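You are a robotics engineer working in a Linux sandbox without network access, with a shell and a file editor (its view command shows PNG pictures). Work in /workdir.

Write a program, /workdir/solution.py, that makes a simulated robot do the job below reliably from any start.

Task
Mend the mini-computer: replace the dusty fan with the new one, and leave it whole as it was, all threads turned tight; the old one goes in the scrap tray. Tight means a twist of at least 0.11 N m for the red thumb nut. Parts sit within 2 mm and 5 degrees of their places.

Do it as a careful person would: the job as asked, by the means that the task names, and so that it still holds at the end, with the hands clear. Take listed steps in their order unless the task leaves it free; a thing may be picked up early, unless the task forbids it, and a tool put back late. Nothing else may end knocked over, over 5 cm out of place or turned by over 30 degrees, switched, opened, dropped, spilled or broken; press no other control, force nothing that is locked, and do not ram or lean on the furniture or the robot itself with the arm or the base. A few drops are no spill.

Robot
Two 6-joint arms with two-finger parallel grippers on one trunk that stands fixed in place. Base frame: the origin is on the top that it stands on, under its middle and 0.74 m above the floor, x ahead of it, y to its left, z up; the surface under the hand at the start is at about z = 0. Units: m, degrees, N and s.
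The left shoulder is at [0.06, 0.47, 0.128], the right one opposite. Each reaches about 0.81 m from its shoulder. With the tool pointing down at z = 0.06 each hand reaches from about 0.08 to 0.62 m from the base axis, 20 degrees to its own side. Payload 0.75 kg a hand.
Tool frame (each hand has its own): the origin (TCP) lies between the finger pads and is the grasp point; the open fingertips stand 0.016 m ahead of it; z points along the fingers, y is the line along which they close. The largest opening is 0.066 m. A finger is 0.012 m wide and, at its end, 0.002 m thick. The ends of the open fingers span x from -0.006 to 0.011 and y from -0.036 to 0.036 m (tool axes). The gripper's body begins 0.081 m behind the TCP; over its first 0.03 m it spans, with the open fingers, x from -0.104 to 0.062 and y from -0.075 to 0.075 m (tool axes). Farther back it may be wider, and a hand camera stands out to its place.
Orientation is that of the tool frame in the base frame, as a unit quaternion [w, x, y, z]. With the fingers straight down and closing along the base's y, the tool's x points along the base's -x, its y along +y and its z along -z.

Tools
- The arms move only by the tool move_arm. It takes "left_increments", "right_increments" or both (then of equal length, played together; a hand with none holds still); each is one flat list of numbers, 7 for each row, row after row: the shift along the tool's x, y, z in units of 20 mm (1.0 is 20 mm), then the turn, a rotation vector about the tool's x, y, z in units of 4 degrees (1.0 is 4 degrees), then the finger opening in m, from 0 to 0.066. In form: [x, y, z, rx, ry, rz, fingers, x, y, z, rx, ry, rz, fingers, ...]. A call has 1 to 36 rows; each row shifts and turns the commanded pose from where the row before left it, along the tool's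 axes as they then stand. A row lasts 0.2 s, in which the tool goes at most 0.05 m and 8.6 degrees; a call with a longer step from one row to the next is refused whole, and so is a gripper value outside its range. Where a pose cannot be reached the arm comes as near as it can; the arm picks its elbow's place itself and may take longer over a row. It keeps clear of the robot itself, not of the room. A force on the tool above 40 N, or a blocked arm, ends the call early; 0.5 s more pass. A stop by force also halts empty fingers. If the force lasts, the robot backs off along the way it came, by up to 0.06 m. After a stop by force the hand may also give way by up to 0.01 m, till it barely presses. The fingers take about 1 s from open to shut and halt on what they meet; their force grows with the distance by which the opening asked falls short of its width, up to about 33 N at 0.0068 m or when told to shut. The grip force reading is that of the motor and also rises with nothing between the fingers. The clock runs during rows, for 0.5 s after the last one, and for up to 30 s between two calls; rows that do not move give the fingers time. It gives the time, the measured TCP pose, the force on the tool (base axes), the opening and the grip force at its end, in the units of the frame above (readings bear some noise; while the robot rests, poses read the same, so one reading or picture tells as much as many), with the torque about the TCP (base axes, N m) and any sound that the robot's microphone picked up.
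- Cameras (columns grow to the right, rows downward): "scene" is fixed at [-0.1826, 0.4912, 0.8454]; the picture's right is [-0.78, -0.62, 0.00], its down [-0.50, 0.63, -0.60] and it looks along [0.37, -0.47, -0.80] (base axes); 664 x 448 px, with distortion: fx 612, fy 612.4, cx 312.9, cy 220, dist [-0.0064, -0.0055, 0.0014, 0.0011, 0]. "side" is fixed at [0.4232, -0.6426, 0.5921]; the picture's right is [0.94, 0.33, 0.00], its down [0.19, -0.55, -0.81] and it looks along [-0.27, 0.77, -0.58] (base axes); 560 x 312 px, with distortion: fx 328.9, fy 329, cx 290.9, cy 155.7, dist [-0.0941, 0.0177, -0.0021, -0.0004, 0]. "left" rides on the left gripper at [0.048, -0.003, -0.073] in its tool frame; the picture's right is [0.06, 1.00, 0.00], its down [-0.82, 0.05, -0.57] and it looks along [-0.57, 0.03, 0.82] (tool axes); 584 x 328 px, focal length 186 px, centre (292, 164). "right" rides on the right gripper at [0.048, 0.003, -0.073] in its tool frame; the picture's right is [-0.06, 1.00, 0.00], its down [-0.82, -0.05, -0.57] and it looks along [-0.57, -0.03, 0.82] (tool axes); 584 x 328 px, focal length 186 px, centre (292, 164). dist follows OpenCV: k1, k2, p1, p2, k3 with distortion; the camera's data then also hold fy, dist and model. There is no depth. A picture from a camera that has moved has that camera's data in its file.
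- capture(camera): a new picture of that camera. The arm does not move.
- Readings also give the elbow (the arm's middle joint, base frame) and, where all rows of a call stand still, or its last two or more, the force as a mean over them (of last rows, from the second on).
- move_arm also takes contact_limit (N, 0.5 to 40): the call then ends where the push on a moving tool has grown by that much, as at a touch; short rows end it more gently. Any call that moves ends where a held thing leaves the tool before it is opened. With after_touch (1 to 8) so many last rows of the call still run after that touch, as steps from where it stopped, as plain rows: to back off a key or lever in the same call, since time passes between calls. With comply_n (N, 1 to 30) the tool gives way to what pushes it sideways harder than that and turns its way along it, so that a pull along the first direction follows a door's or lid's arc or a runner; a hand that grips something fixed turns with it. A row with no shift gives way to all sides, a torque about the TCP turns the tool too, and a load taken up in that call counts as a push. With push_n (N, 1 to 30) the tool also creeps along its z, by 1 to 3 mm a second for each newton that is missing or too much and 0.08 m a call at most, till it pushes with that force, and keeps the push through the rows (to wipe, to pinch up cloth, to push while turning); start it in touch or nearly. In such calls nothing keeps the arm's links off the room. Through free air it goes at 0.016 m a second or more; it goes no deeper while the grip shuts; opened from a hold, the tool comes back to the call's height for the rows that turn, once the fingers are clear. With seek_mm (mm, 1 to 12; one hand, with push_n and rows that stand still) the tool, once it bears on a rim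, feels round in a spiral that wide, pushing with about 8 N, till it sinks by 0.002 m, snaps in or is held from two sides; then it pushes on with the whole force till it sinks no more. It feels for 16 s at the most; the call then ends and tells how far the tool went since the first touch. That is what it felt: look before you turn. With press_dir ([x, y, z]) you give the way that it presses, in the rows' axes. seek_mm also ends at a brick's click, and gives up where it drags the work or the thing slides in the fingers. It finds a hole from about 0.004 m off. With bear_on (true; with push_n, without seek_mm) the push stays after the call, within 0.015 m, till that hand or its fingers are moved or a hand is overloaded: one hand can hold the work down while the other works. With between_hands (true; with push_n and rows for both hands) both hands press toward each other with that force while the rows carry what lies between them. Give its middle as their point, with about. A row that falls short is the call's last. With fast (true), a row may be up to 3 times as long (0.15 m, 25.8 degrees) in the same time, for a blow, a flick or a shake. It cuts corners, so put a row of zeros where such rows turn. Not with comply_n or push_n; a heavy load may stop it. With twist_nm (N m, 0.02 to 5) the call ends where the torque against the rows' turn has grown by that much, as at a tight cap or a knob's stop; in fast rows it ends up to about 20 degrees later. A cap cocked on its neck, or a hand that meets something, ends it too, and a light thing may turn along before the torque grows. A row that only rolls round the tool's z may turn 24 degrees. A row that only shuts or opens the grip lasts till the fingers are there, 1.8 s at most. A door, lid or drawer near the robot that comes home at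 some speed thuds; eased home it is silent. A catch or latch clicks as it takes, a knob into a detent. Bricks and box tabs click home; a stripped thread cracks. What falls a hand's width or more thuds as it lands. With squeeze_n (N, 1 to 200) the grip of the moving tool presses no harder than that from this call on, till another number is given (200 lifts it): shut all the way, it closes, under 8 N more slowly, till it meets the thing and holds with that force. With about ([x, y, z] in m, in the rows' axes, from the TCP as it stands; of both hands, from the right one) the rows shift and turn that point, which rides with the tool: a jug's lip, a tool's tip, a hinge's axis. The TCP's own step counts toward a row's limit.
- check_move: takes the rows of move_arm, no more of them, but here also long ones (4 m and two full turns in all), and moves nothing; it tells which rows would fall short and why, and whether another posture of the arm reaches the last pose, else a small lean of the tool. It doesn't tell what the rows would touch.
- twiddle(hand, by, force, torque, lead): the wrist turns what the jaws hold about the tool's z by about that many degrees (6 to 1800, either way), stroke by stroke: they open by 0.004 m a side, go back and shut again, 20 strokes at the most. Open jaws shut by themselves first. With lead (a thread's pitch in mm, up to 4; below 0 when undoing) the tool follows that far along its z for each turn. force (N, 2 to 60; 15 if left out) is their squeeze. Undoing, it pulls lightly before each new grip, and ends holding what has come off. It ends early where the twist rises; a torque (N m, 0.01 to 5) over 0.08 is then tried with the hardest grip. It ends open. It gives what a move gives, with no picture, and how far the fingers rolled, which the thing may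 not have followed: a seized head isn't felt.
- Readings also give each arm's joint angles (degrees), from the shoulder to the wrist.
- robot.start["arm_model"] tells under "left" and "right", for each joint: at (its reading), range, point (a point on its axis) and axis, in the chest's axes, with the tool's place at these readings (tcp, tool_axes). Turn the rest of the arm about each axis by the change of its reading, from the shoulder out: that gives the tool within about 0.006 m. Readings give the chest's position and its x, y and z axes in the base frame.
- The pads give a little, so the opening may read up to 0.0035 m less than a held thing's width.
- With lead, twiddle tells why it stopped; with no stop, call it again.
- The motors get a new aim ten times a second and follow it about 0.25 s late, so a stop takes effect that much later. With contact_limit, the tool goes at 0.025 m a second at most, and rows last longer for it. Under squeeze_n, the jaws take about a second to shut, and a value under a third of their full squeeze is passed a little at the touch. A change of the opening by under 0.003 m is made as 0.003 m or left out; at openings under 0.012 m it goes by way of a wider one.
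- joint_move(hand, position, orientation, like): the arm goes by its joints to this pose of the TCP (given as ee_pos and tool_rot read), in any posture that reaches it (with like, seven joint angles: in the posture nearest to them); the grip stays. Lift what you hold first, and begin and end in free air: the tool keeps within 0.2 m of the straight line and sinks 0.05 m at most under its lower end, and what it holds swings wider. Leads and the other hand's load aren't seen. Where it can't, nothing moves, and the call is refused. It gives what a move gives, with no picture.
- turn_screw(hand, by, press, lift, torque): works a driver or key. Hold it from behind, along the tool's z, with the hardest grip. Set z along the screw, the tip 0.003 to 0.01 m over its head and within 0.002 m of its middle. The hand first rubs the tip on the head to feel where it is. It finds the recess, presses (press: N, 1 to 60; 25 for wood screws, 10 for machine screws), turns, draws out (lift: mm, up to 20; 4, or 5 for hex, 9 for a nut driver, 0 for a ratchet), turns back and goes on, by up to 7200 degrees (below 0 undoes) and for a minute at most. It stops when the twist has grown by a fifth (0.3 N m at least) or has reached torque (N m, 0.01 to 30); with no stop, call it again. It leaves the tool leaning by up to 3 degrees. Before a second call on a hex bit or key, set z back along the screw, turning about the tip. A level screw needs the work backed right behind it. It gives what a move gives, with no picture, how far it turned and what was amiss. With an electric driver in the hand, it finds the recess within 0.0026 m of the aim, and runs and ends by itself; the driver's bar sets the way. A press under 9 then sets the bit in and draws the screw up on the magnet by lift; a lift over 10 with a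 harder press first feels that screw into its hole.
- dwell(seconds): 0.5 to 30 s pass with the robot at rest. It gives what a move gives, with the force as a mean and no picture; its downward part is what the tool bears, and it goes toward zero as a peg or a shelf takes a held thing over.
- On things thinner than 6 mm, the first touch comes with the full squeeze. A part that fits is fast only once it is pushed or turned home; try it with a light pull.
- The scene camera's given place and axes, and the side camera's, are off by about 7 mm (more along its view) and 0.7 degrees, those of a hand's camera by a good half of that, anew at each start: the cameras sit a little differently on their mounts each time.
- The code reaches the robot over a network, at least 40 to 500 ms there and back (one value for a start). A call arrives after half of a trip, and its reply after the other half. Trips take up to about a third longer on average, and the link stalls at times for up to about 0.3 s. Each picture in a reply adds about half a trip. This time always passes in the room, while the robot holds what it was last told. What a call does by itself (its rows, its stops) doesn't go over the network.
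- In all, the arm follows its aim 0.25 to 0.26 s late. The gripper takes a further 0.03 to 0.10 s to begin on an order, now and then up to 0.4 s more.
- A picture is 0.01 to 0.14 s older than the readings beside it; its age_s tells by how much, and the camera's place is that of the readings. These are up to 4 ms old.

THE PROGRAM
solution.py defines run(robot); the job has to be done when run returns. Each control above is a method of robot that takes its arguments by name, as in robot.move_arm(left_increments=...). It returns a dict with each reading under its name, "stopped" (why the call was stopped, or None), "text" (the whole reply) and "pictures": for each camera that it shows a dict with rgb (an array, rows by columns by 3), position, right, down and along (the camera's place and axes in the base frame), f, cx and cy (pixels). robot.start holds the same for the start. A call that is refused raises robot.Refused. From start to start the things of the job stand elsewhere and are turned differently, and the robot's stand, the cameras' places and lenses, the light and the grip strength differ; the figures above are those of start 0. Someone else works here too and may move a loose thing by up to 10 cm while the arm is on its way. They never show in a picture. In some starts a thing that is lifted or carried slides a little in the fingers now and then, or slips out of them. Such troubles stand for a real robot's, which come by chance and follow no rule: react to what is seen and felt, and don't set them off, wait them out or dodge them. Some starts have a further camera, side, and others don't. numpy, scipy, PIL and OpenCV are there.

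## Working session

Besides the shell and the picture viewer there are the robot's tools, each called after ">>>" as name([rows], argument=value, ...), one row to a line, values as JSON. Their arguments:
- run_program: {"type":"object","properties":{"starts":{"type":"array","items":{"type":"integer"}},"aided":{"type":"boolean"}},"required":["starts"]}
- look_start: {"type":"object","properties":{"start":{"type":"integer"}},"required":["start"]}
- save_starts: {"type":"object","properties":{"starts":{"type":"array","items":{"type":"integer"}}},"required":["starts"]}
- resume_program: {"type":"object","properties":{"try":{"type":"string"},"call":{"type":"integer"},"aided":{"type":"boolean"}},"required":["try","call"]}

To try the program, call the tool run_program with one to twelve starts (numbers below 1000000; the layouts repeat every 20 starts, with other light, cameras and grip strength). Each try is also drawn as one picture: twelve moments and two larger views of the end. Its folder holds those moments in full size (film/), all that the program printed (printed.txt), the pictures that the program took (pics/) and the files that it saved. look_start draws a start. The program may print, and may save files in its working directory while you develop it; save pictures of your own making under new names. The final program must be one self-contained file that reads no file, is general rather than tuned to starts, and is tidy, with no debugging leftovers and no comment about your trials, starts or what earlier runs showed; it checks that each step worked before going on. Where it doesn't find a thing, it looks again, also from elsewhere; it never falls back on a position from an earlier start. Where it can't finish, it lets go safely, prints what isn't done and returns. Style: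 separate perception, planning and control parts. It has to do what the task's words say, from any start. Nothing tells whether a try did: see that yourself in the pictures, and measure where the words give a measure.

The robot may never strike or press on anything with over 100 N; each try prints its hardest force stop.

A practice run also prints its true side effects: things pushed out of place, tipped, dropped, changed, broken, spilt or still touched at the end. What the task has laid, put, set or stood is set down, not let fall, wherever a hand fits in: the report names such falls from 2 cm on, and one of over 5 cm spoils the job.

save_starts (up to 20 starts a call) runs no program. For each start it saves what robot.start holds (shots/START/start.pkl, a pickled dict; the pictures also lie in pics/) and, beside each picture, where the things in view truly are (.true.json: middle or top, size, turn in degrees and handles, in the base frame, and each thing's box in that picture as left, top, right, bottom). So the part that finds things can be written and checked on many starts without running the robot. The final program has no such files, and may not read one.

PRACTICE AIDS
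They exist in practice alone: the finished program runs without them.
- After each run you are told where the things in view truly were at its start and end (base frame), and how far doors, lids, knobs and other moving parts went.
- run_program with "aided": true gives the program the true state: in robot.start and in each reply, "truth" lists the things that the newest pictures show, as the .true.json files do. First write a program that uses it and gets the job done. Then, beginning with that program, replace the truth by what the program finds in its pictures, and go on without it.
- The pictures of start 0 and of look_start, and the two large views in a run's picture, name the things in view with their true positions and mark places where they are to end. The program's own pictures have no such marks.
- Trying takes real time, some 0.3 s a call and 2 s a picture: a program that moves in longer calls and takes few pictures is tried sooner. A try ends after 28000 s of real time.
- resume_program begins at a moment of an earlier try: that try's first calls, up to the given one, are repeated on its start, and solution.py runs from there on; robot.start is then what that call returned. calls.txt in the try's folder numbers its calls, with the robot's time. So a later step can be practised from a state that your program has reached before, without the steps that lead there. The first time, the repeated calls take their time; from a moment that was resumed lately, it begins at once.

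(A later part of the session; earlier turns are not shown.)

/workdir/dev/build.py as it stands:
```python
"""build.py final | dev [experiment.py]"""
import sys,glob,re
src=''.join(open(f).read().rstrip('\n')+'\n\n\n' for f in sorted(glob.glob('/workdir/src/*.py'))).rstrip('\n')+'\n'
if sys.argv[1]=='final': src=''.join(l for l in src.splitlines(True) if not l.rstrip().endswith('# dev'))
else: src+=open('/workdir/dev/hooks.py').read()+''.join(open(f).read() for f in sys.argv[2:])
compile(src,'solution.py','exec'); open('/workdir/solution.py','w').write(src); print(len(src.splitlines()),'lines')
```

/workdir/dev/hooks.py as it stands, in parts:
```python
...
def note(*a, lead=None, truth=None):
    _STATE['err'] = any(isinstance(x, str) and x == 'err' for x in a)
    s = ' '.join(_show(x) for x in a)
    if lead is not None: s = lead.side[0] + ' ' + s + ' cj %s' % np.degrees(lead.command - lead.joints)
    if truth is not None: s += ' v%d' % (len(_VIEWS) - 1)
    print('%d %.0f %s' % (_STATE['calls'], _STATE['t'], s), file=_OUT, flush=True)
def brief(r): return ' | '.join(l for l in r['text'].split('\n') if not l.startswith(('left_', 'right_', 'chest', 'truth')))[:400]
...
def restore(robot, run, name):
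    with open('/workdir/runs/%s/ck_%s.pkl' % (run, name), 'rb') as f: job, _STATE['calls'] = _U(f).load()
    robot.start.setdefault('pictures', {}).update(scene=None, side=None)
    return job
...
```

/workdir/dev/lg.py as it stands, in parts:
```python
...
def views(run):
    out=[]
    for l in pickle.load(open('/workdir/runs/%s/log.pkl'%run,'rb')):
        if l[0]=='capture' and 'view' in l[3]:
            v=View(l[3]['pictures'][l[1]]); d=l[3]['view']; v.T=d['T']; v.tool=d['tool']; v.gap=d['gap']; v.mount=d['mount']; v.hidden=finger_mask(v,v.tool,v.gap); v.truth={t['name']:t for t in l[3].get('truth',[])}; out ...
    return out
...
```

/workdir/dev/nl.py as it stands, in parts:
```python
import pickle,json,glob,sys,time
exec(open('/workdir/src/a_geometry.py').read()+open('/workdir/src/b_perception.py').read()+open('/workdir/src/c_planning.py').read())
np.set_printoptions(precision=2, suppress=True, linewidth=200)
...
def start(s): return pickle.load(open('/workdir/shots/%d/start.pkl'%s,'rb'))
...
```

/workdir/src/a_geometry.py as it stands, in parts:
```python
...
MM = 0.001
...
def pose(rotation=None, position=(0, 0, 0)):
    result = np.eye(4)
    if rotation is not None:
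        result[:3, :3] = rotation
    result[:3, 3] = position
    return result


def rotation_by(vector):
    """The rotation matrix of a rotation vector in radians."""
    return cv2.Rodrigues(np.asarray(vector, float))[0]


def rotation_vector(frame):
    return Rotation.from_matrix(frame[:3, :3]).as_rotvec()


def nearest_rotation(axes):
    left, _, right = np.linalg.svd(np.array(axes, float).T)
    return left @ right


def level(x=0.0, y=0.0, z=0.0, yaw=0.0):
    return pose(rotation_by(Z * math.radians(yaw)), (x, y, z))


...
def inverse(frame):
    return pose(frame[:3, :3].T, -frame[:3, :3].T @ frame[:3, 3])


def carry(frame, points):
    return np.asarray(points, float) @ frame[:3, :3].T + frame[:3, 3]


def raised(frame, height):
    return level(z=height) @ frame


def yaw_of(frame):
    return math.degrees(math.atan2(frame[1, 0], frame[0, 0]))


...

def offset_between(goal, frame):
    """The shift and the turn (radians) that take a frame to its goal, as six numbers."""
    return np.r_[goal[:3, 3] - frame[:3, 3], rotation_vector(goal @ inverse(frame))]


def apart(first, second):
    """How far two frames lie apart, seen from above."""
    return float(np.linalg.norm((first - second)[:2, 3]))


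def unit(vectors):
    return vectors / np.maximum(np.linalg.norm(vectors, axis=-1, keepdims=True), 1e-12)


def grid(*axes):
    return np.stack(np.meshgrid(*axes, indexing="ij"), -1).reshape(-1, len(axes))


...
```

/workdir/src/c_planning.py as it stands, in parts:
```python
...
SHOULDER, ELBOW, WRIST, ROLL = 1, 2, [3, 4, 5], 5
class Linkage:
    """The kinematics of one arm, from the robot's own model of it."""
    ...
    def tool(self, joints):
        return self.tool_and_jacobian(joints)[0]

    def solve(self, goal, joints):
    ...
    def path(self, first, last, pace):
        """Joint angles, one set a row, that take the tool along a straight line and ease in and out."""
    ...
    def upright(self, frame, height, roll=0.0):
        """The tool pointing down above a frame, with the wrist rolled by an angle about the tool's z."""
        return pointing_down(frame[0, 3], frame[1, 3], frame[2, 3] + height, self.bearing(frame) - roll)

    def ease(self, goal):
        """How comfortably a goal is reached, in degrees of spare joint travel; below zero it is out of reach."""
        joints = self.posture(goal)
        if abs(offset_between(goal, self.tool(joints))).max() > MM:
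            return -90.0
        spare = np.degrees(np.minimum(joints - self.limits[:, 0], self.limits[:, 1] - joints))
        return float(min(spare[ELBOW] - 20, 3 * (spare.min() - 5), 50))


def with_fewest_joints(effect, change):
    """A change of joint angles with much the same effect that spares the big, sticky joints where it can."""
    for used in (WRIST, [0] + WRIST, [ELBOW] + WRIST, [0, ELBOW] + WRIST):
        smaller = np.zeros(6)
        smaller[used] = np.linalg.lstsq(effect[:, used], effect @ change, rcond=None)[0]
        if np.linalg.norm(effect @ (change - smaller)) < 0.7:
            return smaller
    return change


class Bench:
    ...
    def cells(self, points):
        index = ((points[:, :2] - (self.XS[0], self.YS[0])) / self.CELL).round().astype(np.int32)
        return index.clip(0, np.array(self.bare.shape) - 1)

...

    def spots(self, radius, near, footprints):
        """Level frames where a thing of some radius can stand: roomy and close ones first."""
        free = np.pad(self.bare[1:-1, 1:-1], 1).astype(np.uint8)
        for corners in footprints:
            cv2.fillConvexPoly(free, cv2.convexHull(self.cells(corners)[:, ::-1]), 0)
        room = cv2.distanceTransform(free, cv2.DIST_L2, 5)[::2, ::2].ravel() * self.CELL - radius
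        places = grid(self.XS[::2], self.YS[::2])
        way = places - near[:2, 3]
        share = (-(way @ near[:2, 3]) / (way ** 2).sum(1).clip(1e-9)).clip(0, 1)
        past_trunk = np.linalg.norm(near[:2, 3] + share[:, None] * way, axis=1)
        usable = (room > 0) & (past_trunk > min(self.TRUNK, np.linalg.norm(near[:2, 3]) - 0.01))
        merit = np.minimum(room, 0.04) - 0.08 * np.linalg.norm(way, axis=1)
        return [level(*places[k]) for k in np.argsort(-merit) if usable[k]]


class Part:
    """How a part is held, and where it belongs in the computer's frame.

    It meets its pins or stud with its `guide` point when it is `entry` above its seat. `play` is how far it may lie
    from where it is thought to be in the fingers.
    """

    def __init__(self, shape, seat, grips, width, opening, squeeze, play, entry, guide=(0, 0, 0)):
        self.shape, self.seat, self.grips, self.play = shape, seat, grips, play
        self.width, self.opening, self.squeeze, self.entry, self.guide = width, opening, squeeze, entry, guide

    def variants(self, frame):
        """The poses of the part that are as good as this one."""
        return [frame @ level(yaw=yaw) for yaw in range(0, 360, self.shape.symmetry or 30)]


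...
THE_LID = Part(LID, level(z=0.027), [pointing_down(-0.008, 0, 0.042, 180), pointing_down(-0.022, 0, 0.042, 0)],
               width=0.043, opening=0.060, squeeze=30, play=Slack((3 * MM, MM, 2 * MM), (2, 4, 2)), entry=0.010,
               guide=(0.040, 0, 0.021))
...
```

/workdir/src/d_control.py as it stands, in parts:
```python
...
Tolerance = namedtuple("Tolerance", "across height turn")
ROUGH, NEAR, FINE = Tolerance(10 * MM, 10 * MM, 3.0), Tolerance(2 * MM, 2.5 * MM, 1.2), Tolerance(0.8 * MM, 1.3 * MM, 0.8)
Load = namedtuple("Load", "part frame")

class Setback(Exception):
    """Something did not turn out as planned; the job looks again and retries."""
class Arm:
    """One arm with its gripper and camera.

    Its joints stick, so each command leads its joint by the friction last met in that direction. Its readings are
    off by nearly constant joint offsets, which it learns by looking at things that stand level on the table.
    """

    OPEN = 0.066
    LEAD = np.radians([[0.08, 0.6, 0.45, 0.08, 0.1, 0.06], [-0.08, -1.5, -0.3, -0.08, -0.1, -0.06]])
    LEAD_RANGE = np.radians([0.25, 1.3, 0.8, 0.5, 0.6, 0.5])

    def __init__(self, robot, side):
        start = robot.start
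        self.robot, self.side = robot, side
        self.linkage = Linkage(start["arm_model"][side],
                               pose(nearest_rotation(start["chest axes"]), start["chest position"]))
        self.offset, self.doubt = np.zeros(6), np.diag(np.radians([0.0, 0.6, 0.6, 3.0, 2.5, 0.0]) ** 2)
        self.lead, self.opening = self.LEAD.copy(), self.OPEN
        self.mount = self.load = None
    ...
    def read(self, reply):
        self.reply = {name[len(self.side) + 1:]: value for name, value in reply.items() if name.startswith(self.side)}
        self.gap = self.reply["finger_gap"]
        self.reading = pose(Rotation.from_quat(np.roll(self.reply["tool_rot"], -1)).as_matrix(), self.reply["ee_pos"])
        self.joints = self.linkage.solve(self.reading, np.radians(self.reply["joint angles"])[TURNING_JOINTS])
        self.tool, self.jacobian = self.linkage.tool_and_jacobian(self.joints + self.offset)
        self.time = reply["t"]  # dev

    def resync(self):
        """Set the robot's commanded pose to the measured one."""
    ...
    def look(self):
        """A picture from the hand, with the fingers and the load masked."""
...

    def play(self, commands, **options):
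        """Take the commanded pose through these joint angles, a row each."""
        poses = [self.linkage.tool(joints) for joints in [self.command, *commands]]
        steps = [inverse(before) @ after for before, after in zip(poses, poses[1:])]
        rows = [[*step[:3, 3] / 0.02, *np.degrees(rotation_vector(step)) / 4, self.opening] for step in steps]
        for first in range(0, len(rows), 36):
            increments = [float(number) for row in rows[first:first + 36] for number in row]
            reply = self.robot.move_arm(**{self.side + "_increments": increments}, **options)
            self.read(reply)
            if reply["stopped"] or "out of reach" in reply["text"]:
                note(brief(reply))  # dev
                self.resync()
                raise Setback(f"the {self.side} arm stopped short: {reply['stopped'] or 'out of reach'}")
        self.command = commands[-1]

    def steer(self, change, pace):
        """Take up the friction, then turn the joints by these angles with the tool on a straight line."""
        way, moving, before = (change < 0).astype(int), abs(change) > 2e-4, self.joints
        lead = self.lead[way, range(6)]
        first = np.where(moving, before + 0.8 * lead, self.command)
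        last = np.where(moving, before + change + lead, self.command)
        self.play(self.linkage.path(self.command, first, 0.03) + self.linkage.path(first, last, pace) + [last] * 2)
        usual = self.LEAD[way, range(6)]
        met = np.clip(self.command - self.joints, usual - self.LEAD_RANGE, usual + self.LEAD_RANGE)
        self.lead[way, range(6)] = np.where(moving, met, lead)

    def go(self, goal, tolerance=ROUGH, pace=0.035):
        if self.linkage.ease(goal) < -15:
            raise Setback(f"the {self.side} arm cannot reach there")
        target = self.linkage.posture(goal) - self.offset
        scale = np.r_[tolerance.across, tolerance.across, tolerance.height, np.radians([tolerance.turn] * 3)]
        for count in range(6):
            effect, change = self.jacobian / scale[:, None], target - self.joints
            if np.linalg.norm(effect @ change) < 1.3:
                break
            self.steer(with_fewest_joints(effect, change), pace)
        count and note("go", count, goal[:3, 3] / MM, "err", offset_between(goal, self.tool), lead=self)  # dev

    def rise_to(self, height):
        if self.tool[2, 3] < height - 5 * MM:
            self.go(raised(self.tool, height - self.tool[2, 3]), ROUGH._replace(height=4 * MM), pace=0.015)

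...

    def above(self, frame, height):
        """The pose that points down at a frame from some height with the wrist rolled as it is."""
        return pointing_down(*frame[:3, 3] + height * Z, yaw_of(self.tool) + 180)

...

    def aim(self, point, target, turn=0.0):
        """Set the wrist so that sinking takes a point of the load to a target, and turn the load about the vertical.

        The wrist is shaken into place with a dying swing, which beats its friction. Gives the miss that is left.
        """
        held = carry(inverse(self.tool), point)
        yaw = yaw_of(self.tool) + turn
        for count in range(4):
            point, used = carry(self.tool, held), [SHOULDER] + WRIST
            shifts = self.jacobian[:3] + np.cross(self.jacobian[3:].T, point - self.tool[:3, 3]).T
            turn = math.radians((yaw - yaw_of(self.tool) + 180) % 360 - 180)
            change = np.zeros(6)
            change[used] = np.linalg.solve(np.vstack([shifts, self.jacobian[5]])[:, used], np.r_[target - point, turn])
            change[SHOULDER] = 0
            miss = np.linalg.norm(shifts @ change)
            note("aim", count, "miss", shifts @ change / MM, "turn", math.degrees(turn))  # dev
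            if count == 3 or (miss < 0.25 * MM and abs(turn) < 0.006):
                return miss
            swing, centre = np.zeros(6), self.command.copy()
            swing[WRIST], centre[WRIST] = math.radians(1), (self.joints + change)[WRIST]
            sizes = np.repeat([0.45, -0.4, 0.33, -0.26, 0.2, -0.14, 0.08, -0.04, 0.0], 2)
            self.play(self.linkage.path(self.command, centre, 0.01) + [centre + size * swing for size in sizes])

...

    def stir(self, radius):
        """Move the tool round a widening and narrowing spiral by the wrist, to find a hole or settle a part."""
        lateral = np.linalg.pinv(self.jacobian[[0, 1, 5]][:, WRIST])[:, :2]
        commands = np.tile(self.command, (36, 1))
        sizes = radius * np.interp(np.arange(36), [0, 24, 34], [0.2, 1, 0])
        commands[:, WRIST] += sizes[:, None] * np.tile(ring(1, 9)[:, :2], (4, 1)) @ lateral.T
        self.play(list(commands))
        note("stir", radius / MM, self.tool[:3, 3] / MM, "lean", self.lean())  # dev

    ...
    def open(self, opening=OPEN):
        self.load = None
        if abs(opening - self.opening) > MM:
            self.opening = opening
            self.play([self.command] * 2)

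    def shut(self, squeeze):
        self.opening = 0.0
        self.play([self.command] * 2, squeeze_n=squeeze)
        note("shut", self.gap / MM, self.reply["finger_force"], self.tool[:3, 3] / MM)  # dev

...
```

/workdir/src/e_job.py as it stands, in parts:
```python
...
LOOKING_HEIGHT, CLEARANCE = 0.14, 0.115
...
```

View /workdir/runs/014_start1/film.png

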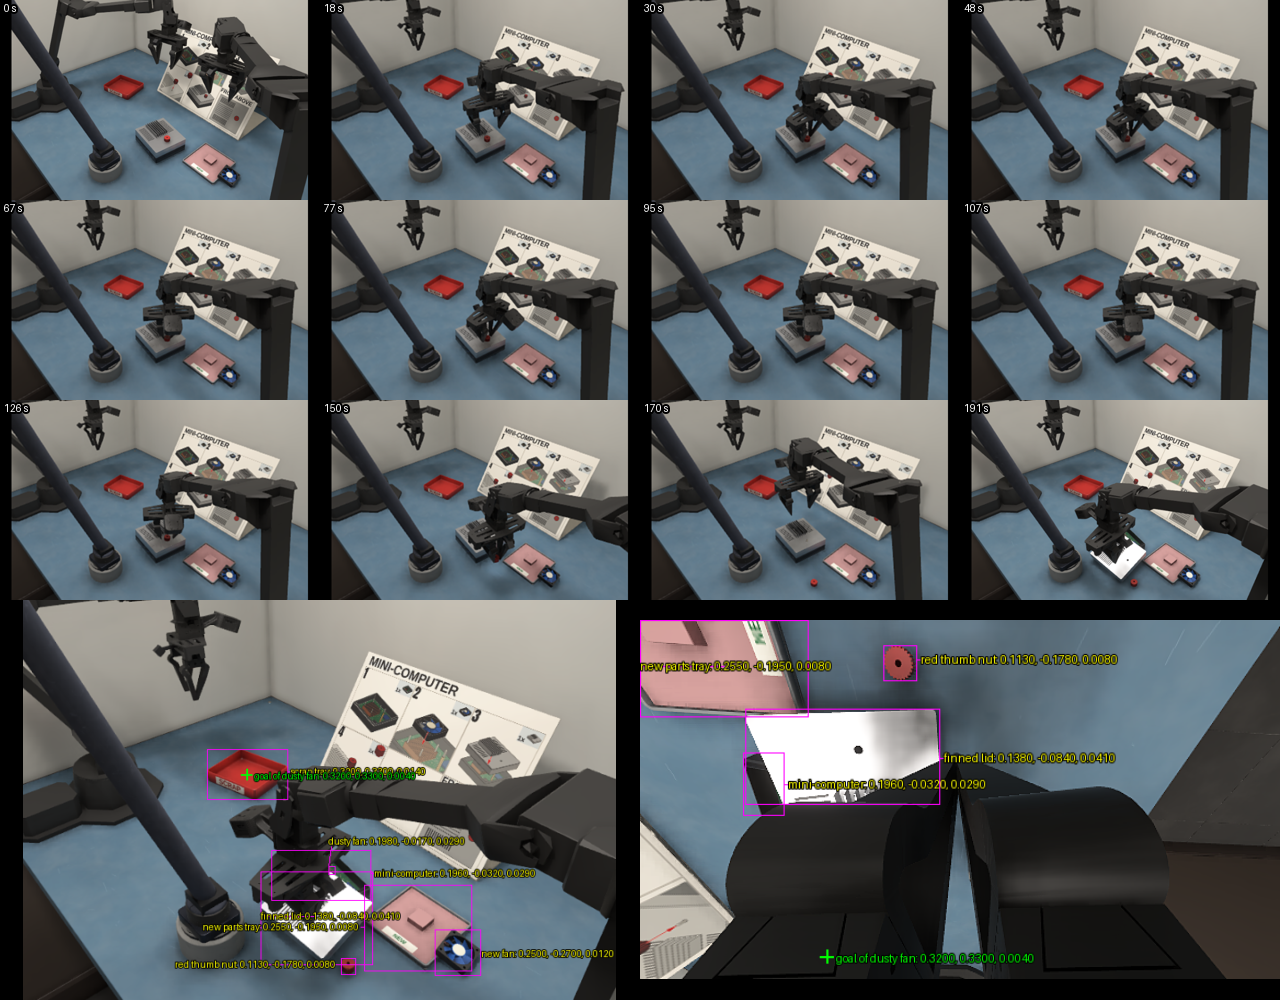

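```bash
cd /workdir; sed -n 100,110p runs/014_start1/calls.txt; cat > dev/x1.py <<'E'
def experiment(robot):
    st=pickle.load(open('/workdir/shots/1/start.pkl','rb'))
    robot.start.update({k:v for k,v in st.items() if k not in robot.start or k=='arm_model'})
    job=restore(robot,'014_start1','take_lid_off'); a=job.arms[1]
    a.read(robot.dwell(seconds=0.5)); a.opening=0.06; a.resync()
    frame=level(.2024,-.0372,.027,-100.9)
    a.shut(20); a.load=Load(THE_LID,inverse(a.tool)@frame)
    a.go(raised(a.tool, 0.02), ROUGH._replace(height=4 * MM), pace=0.004); note(a.tool,a.gap/MM,a.reply['finger_force']); a.look()
    a.rise_to(CLEARANCE); note(a.tool,a.gap/MM,a.reply['finger_force']); a.look()
    for k in range(6):
        a.go(level(-0.012,-0.035)@a.tool); note(a.tool,a.gap/MM,a.reply['finger_force']); a.look()
E
python3 dev/build.py dev dev/x1.py
```

```text
100 175.1 s move_arm
101 175.1 s capture
102 176.4 s move_arm
103 178.8 s move_arm
104 180.2 s move_arm
105 181.0 s move_arm
106 182.9 s move_arm
107 185.7 s move_arm
108 187.9 s move_arm
109 187.9 s capture
110 190.7 s move_arm
1334 lines
```

>>> resume_program(try="014_start1", call=105, aided=true)

```text
start 1: the program ran to its end; ended at 195 s after 11 calls; force stops 0; side effects: none; picture: runs/016_start1/film.png
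truly, at the start (base frame, m): mini-computer middle [0.196, -0.032, 0.029], turned -100.0 degrees; new fan middle [0.25, -0.27, 0.012], turned 97.0 degrees; finned lid middle [0.196, -0.032, 0.046], turned -100.0 degrees; red thumb nut middle [0.189, -0.072, 0.058], turned -100.0 degrees; scrap top [0.32, 0.33, 0.004], turned -77.0 degrees; new parts tray middle [0.255, -0.195, 0.008], turned -90.0 degrees; mini-computer leaflet middle [0.511, 0.006, 0.133], turned -91.0 degrees; scrap tray middle [0.32, 0.33, 0.014], turned -77.0 degrees
truly, at the end (base frame, m): mini-computer middle [0.196, -0.032, 0.029], turned -100.0 degrees; new fan middle [0.25, -0.27, 0.012], turned 97.0 degrees; finned lid middle [0.166, -0.102, 0.044], turned -85.0 degrees; red thumb nut middle [0.113, -0.178, 0.008], turned 125.0 degrees; dusty fan middle [0.199, -0.017, 0.029], turned -100.0 degrees; scrap top [0.32, 0.33, 0.004], turned -77.0 degrees; new parts tray middle [0.255, -0.195, 0.008], turned -90.0 degrees; scrap tray middle [0.32, 0.33, 0.014], turned -77.0 degrees; mini-computer leaflet middle [0.511, 0.006, 0.133], turned -91.0 degrees
^^^^^^^^^^^^
  File "solution.py", line 775, in play
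    raise Setback(f"the {self.side} arm stopped short: {reply['stopped'] or 'out of reach'}")
<run_path>.Setback: the right arm stopped short: stopped in row 5 (right hand): the held thing left the tool; the commanded pose is now the measured one
```

```bash
cd /workdir; grep -v "^ " runs/016_start1/out.txt | cut -c1-200 | head -40
```

```text
96 185 shut 41.60 19.10 [203.28 -31.1   66.18]
97 188 r go 1 [203.28 -31.1   86.18] err [-0.82 -2.53  3.21  1.2  -0.45 -0.09] cj [-0.11 -0.54 -0.98  0.12  0.36 -0.04]
97 188 <204.1 -28.6 83.0 y79.4 t-2.2,0.6> 41.60 19.60
98 188 held lid 0.72 84 <6.0 0.0 39.1 y-179.8 t0.1,-1.0>
99 190 r go 1 [204.09 -28.56 115.  ] err [-2.07 -3.23 -0.66  1.44 -0.53  0.16] cj [ 0.04 -0.74 -0.55  0.06 -0.13 -0.04]
99 190 <206.2 -25.3 115.7 y79.2 t-3.6,1.1> 41.60 19.10
100 190 held lid 0.72 84 <6.1 0.0 39.1 y-179.8 t0.1,-1.0>
101 192 r go 1 [194.16 -60.33 115.66] err [-0.52  0.22 10.18  1.41 -0.53 -0.25] cj [-0.08 -3.    0.39  0.02 -0.36 -0.09]
101 192 <194.7 -60.6 105.5 y79.5 t-5.0,1.6> 41.60 19.80
102 192 held lid 0.71 83 <6.1 0.0 39.1 y-179.8 t0.1,-1.0>
103 194 t: 193.8 | right joints allow a turn about the tool's z of: [180.0, -160.0] | stopped in row 5 (right hand): the held thing left the tool; the commanded pose is now the measured one
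104 195 Traceback (most recent call last):
<run_path>.Setback: the right arm stopped short: stopped in row 5 (right hand): the held thing left the tool; the commanded pose is now the measured one

104 195 end; real 18.02
```

```bash
cd /workdir; python3 - <<'E'
p='src/d_control.py'; s=open(p).read()
def rep(a,b,new):
    global s
    i=s.index(a); j=s.index(b,i); s=s[:i]+new+s[j:]
s=s.replace('''ROUGH, NEAR, FINE = Tolerance(10 * MM, 10 * MM, 3.0), Tolerance(2 * MM, 2.5 * MM, 1.2), Tolerance(0.8 * MM, 1.3 * MM, 0.8)
''','''ROUGH = Tolerance(8 * MM, 5 * MM, 2.5)
NEAR = Tolerance(2 * MM, 2.5 * MM, 1.2)
FINE = Tolerance(0.8 * MM, 1.3 * MM, 0.8)
''')
s=s.replace('''    LEAD = np.radians([[0.08, 0.6, 0.45, 0.08, 0.1, 0.06], [-0.08, -1.5, -0.3, -0.08, -0.1, -0.06]])
    LEAD_RANGE = np.radians([0.25, 1.3, 0.8, 0.5, 0.6, 0.5])
''','''    LEAD = np.radians([[0.1, 0.0, 0.35, 0.1, 0.2, 0.2], [-0.1, -1.6, -0.6, -0.1, -0.2, -0.2]])
    LEAD_RANGE = np.radians([0.3, 1.3, 1.2, 0.6, 0.9, 0.8])
''')
rep('    def play(self','    def go(self','''    def play(self, commands, **options):
        """Take the commanded pose through these joint angles, a row each."""
        poses = [self.linkage.tool(joints) for joints in [self.command, *commands]]
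        rows = [row + [self.opening] for pair in zip(poses, poses[1:]) for row in rows_between(*pair)]
        for first in range(0, len(rows), 36):
            increments = [float(number) for row in rows[first:first + 36] for number in row]
            reply = self.robot.move_arm(**{self.side + "_increments": increments}, **options)
            self.read(reply)
            if reply["stopped"] or "out of reach" in reply["text"]:
                note(brief(reply))  # dev
                self.resync()
                raise Setback(f"the {self.side} arm stopped short: {reply['stopped'] or 'out of reach'}")
        self.command = commands[-1]

    def steer(self, change, pace):
        """Turn the joints by these angles with the tool on a straight line, each command ahead by its friction."""
        track = [self.joints] + self.linkage.path(self.joints, self.joints + change, pace)
        lead, ways, commands = self.command - self.joints, np.full(6, -1), []
        for before, after in zip(track, track[1:]):
            moving = (abs(after - before) > 2e-4 / len(track)) & ((abs(change) > 2e-4) | (len(track) > 4))
            ways = np.where(moving, after < before, ways)
            lead = np.where(moving, self.lead[ways, range(6)], lead)
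            if not commands:
                commands.append(self.command + 0.8 * (before + lead - self.command))
            commands.append(after + lead)
        self.play(commands + commands[-1:] * 2)
        for joint in np.flatnonzero((ways >= 0) & ((ways == 1) == (change < 0)) & (abs(change) > 2e-4)):
            usual, most = self.LEAD[ways[joint], joint], self.LEAD_RANGE[joint]
            self.lead[ways[joint], joint] = usual + np.clip((self.command - self.joints)[joint] - usual, -most, most)

''')
rep('    def rise_to(self','    def above(self','''    def lift(self, height):
        """Go straight up, slowly, so that the load or the fingers come clear."""
        self.go(raised(self.tool, height), NEAR._replace(across=4 * MM, height=4 * MM, turn=2.5), pace=0.005)

    def rise_to(self, height):
        if self.tool[2, 3] < height - 5 * MM:
            self.go(self.above(self.tool, height - self.tool[2, 3]), pace=0.015)

    def fly(self, goal, clearance):
        """Go to a pose from above, crossing the table no lower than the clearance."""
        if apart(goal, self.tool) > 0.02 or abs(offset_between(goal, self.tool)[5]) > 0.2:
            self.rise_to(clearance)
            self.go(raised(goal, max(0.0, clearance - goal[2, 3])))
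        self.go(goal, pace=0.02)

''')
rep('    def aim(self','    def stir(self','''    def aim(self, point, target, turn):
        """Set the wrist so that sinking takes a point of the load to a target, and turn the load about the vertical.

        The wrist is shaken into place with a dying swing, which beats its friction.
        """
        held, yaw, used = carry(inverse(self.tool), point), yaw_of(self.tool) + turn, [SHOULDER] + WRIST
        centre, swing = self.command.copy(), np.zeros(6)
        centre[WRIST], swing[WRIST] = (self.joints + self.lead.mean(0))[WRIST], math.radians(1)
        for count in range(5):
            point = carry(self.tool, held)
            shifts = self.jacobian[:3] + np.cross(self.jacobian[3:].T, point - self.tool[:3, 3]).T
            turn = math.radians((yaw - yaw_of(self.tool) + 180) % 360 - 180)
            change = np.zeros(6)
            change[used] = np.linalg.solve(np.vstack([shifts, self.jacobian[5]])[:, used], np.r_[target - point, turn])
            change[SHOULDER] = 0
            note("aim", count, "miss", shifts @ change / MM, "turn", math.degrees(turn), lead=self)  # dev
            if count == 4 or (count and np.linalg.norm(shifts @ change) < 0.3 * MM and abs(turn) < 0.006):
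                return
            centre = centre + change
            sizes = np.repeat([0.8, -0.68, 0.57, -0.47, 0.38, -0.3, 0.23, -0.17, 0.12, -0.08, 0.04, 0.0], 2)
            self.play([centre + size * swing for size in sizes])

    def lean(self):
        """By how many degrees the shoulder's command bears down beyond its friction."""
        return math.degrees((self.command - self.joints - self.lead[0])[SHOULDER])

    def sink(self, height, lean=1.0, straight=False):
        """Lower the tool to a height by the shoulder, or till it bears on something; tells whether it got there."""
        while self.tool[2, 3] > height and self.lean() < lean:
            before, command = self.joints[SHOULDER], self.command.copy()
            step = min(self.tool[2, 3] - height + 2 * MM, 4 * MM) / -self.jacobian[2, SHOULDER]
            command[SHOULDER] += step - math.radians(min(0.0, self.lean() + 0.3))
            if straight and self.lean() < 0.4:
                sideways = self.jacobian[[0, 1, 5]]
                command[WRIST] -= np.linalg.solve(sideways[:, WRIST], sideways[:, SHOULDER] * step)
            self.play(self.linkage.path(self.command, command, 3 * MM) + [command])
            if self.joints[SHOULDER] - before > 0.7 * step:
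                self.lead[0, SHOULDER] = (self.command - self.joints)[SHOULDER]
            note("sink", self.tool[:3, 3] / MM, "to", height / MM, "lean", self.lean(), self.reply["contact_force"])  # dev
        return self.tool[2, 3] <= height

''')
open(p,'w').write(s)

p='src/c_planning.py'; s=open(p).read()
s=s.replace('''def with_fewest_joints(''','''def rows_between(first, last):
    """The shifts and turns, in move_arm's units and within its limits, that lead from one tool pose to another."""
    step = inverse(first) @ last
    shift, turn = step[:3, 3], np.degrees(rotation_vector(step))
    only_rolls = max(np.linalg.norm(shift), np.linalg.norm(turn[:2])) < 1e-6
    if only_rolls and abs(turn[2]) < 23.5:
        return [[0, 0, 0, 0, 0, turn[2] / 4]]
    count = math.ceil(max(np.linalg.norm(shift) / 0.048, np.linalg.norm(turn) / 8.4))
    return [[*shift @ rotation_by(np.radians(turn) * row / count) / 0.02 / count, *turn / 4 / count]
            for row in range(count)]


def with_fewest_joints(''')
s=s.replace('''        return float(min(spare[ELBOW] - 20, 3 * (spare.min() - 5), 50))
''','''        return float(min(spare[ELBOW] - 20, 3 * (spare.min() - 5), 50))

    def covers(self, places, least):
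        """At which places on the table the upright tool works with some ease, both low down and raised."""
        radii, ahead = np.arange(0.15, 0.7, 0.01), unit(X * 0.2 - self.pivots[0] * (0, 1, 0))
        eases = [min(self.ease(self.upright(level(*(self.pivots[0] + radius * ahead)[:2]), height))
                     for height in (0.02, 0.13)) for radius in radii]
        return np.interp(np.linalg.norm(places - self.pivots[0, :2], axis=1), radii, eases, -90, -90) >= least
''')
rep('    def spots(self','class Part:','''    def spot(self, radius, near, footprints, linkages):
        """A roomy place near a frame where a thing of some radius can stand within the arms' reach, or None."""
        free = np.pad(self.bare[1:-1, 1:-1], 1).astype(np.uint8)
        for corners in footprints:
            cv2.fillConvexPoly(free, cv2.convexHull(self.cells(corners)[:, ::-1]), 0)
        room = cv2.distanceTransform(free, cv2.DIST_L2, 5).ravel() * self.CELL - radius
        places = grid(self.XS, self.YS)
        way = places - near[:2, 3]
        share = (-(way @ near[:2, 3]) / (way ** 2).sum(1).clip(1e-9)).clip(0, 1)
        past_trunk = np.linalg.norm(near[:2, 3] + share[:, None] * way, axis=1)
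        usable = (past_trunk > min(self.TRUNK, np.linalg.norm(near[:2, 3]) - 0.01))
        usable &= np.linalg.norm(places, axis=1) > self.TRUNK + 0.02
        merit = np.minimum(room, 0.04) - 0.08 * np.linalg.norm(way, axis=1)
        for ease, margin in ((20, 0.015), (10, 0.005), (6, 0.0)):
            good = usable & (room > margin) & np.all([linkage.covers(places, ease) for linkage in linkages], 0)
            if good.any():
                return level(*places[np.where(good, merit, -1).argmax()])
        return None


''')
open(p,'w').write(s)

p='src/a_geometry.py'; s=open(p).read()
s=s.replace('''def offset_between(''','''def with_yaw(frame, yaw):
    return level(*frame[:3, 3], yaw)


def offset_between(''')
s=s.replace('''def unit(vectors):''','''def turn_between(goal, frame):
    """The turn about the vertical, in degrees, that takes a frame to its goal."""
    return (yaw_of(goal) - yaw_of(frame) + 180) % 360 - 180


def unit(vectors):''')
open(p,'w').write(s)
E
python3 - <<'E'
exec(open('/workdir/dev/nl.py').read())
import pickle
for run in ('013_start0','014_start1','014_start2'):
    for d in pickle.load(open('/workdir/runs/%s/views.pkl'%run,'rb'))[-1:]: print(d['call'],d['load'] and d['load'][0])
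st=start(2); L=Linkage(st['arm_model']['left'],pose(nearest_rotation(st['chest axes']),st['chest position']))
t0=time.time(); P=np.c_[np.full(70,.06),.47-np.arange(70)*.01]
for e in (20,10,6): c=L.covers(P,e); print(e,np.flatnonzero(c)[[0,-1]],time.time()-t0)
E
```

```text
106 lid
109 lid
170 new fan
20 [26 54] 0.25769543647766113
10 [21 56] 0.5089893341064453
6 [19 56] 0.7630136013031006
```

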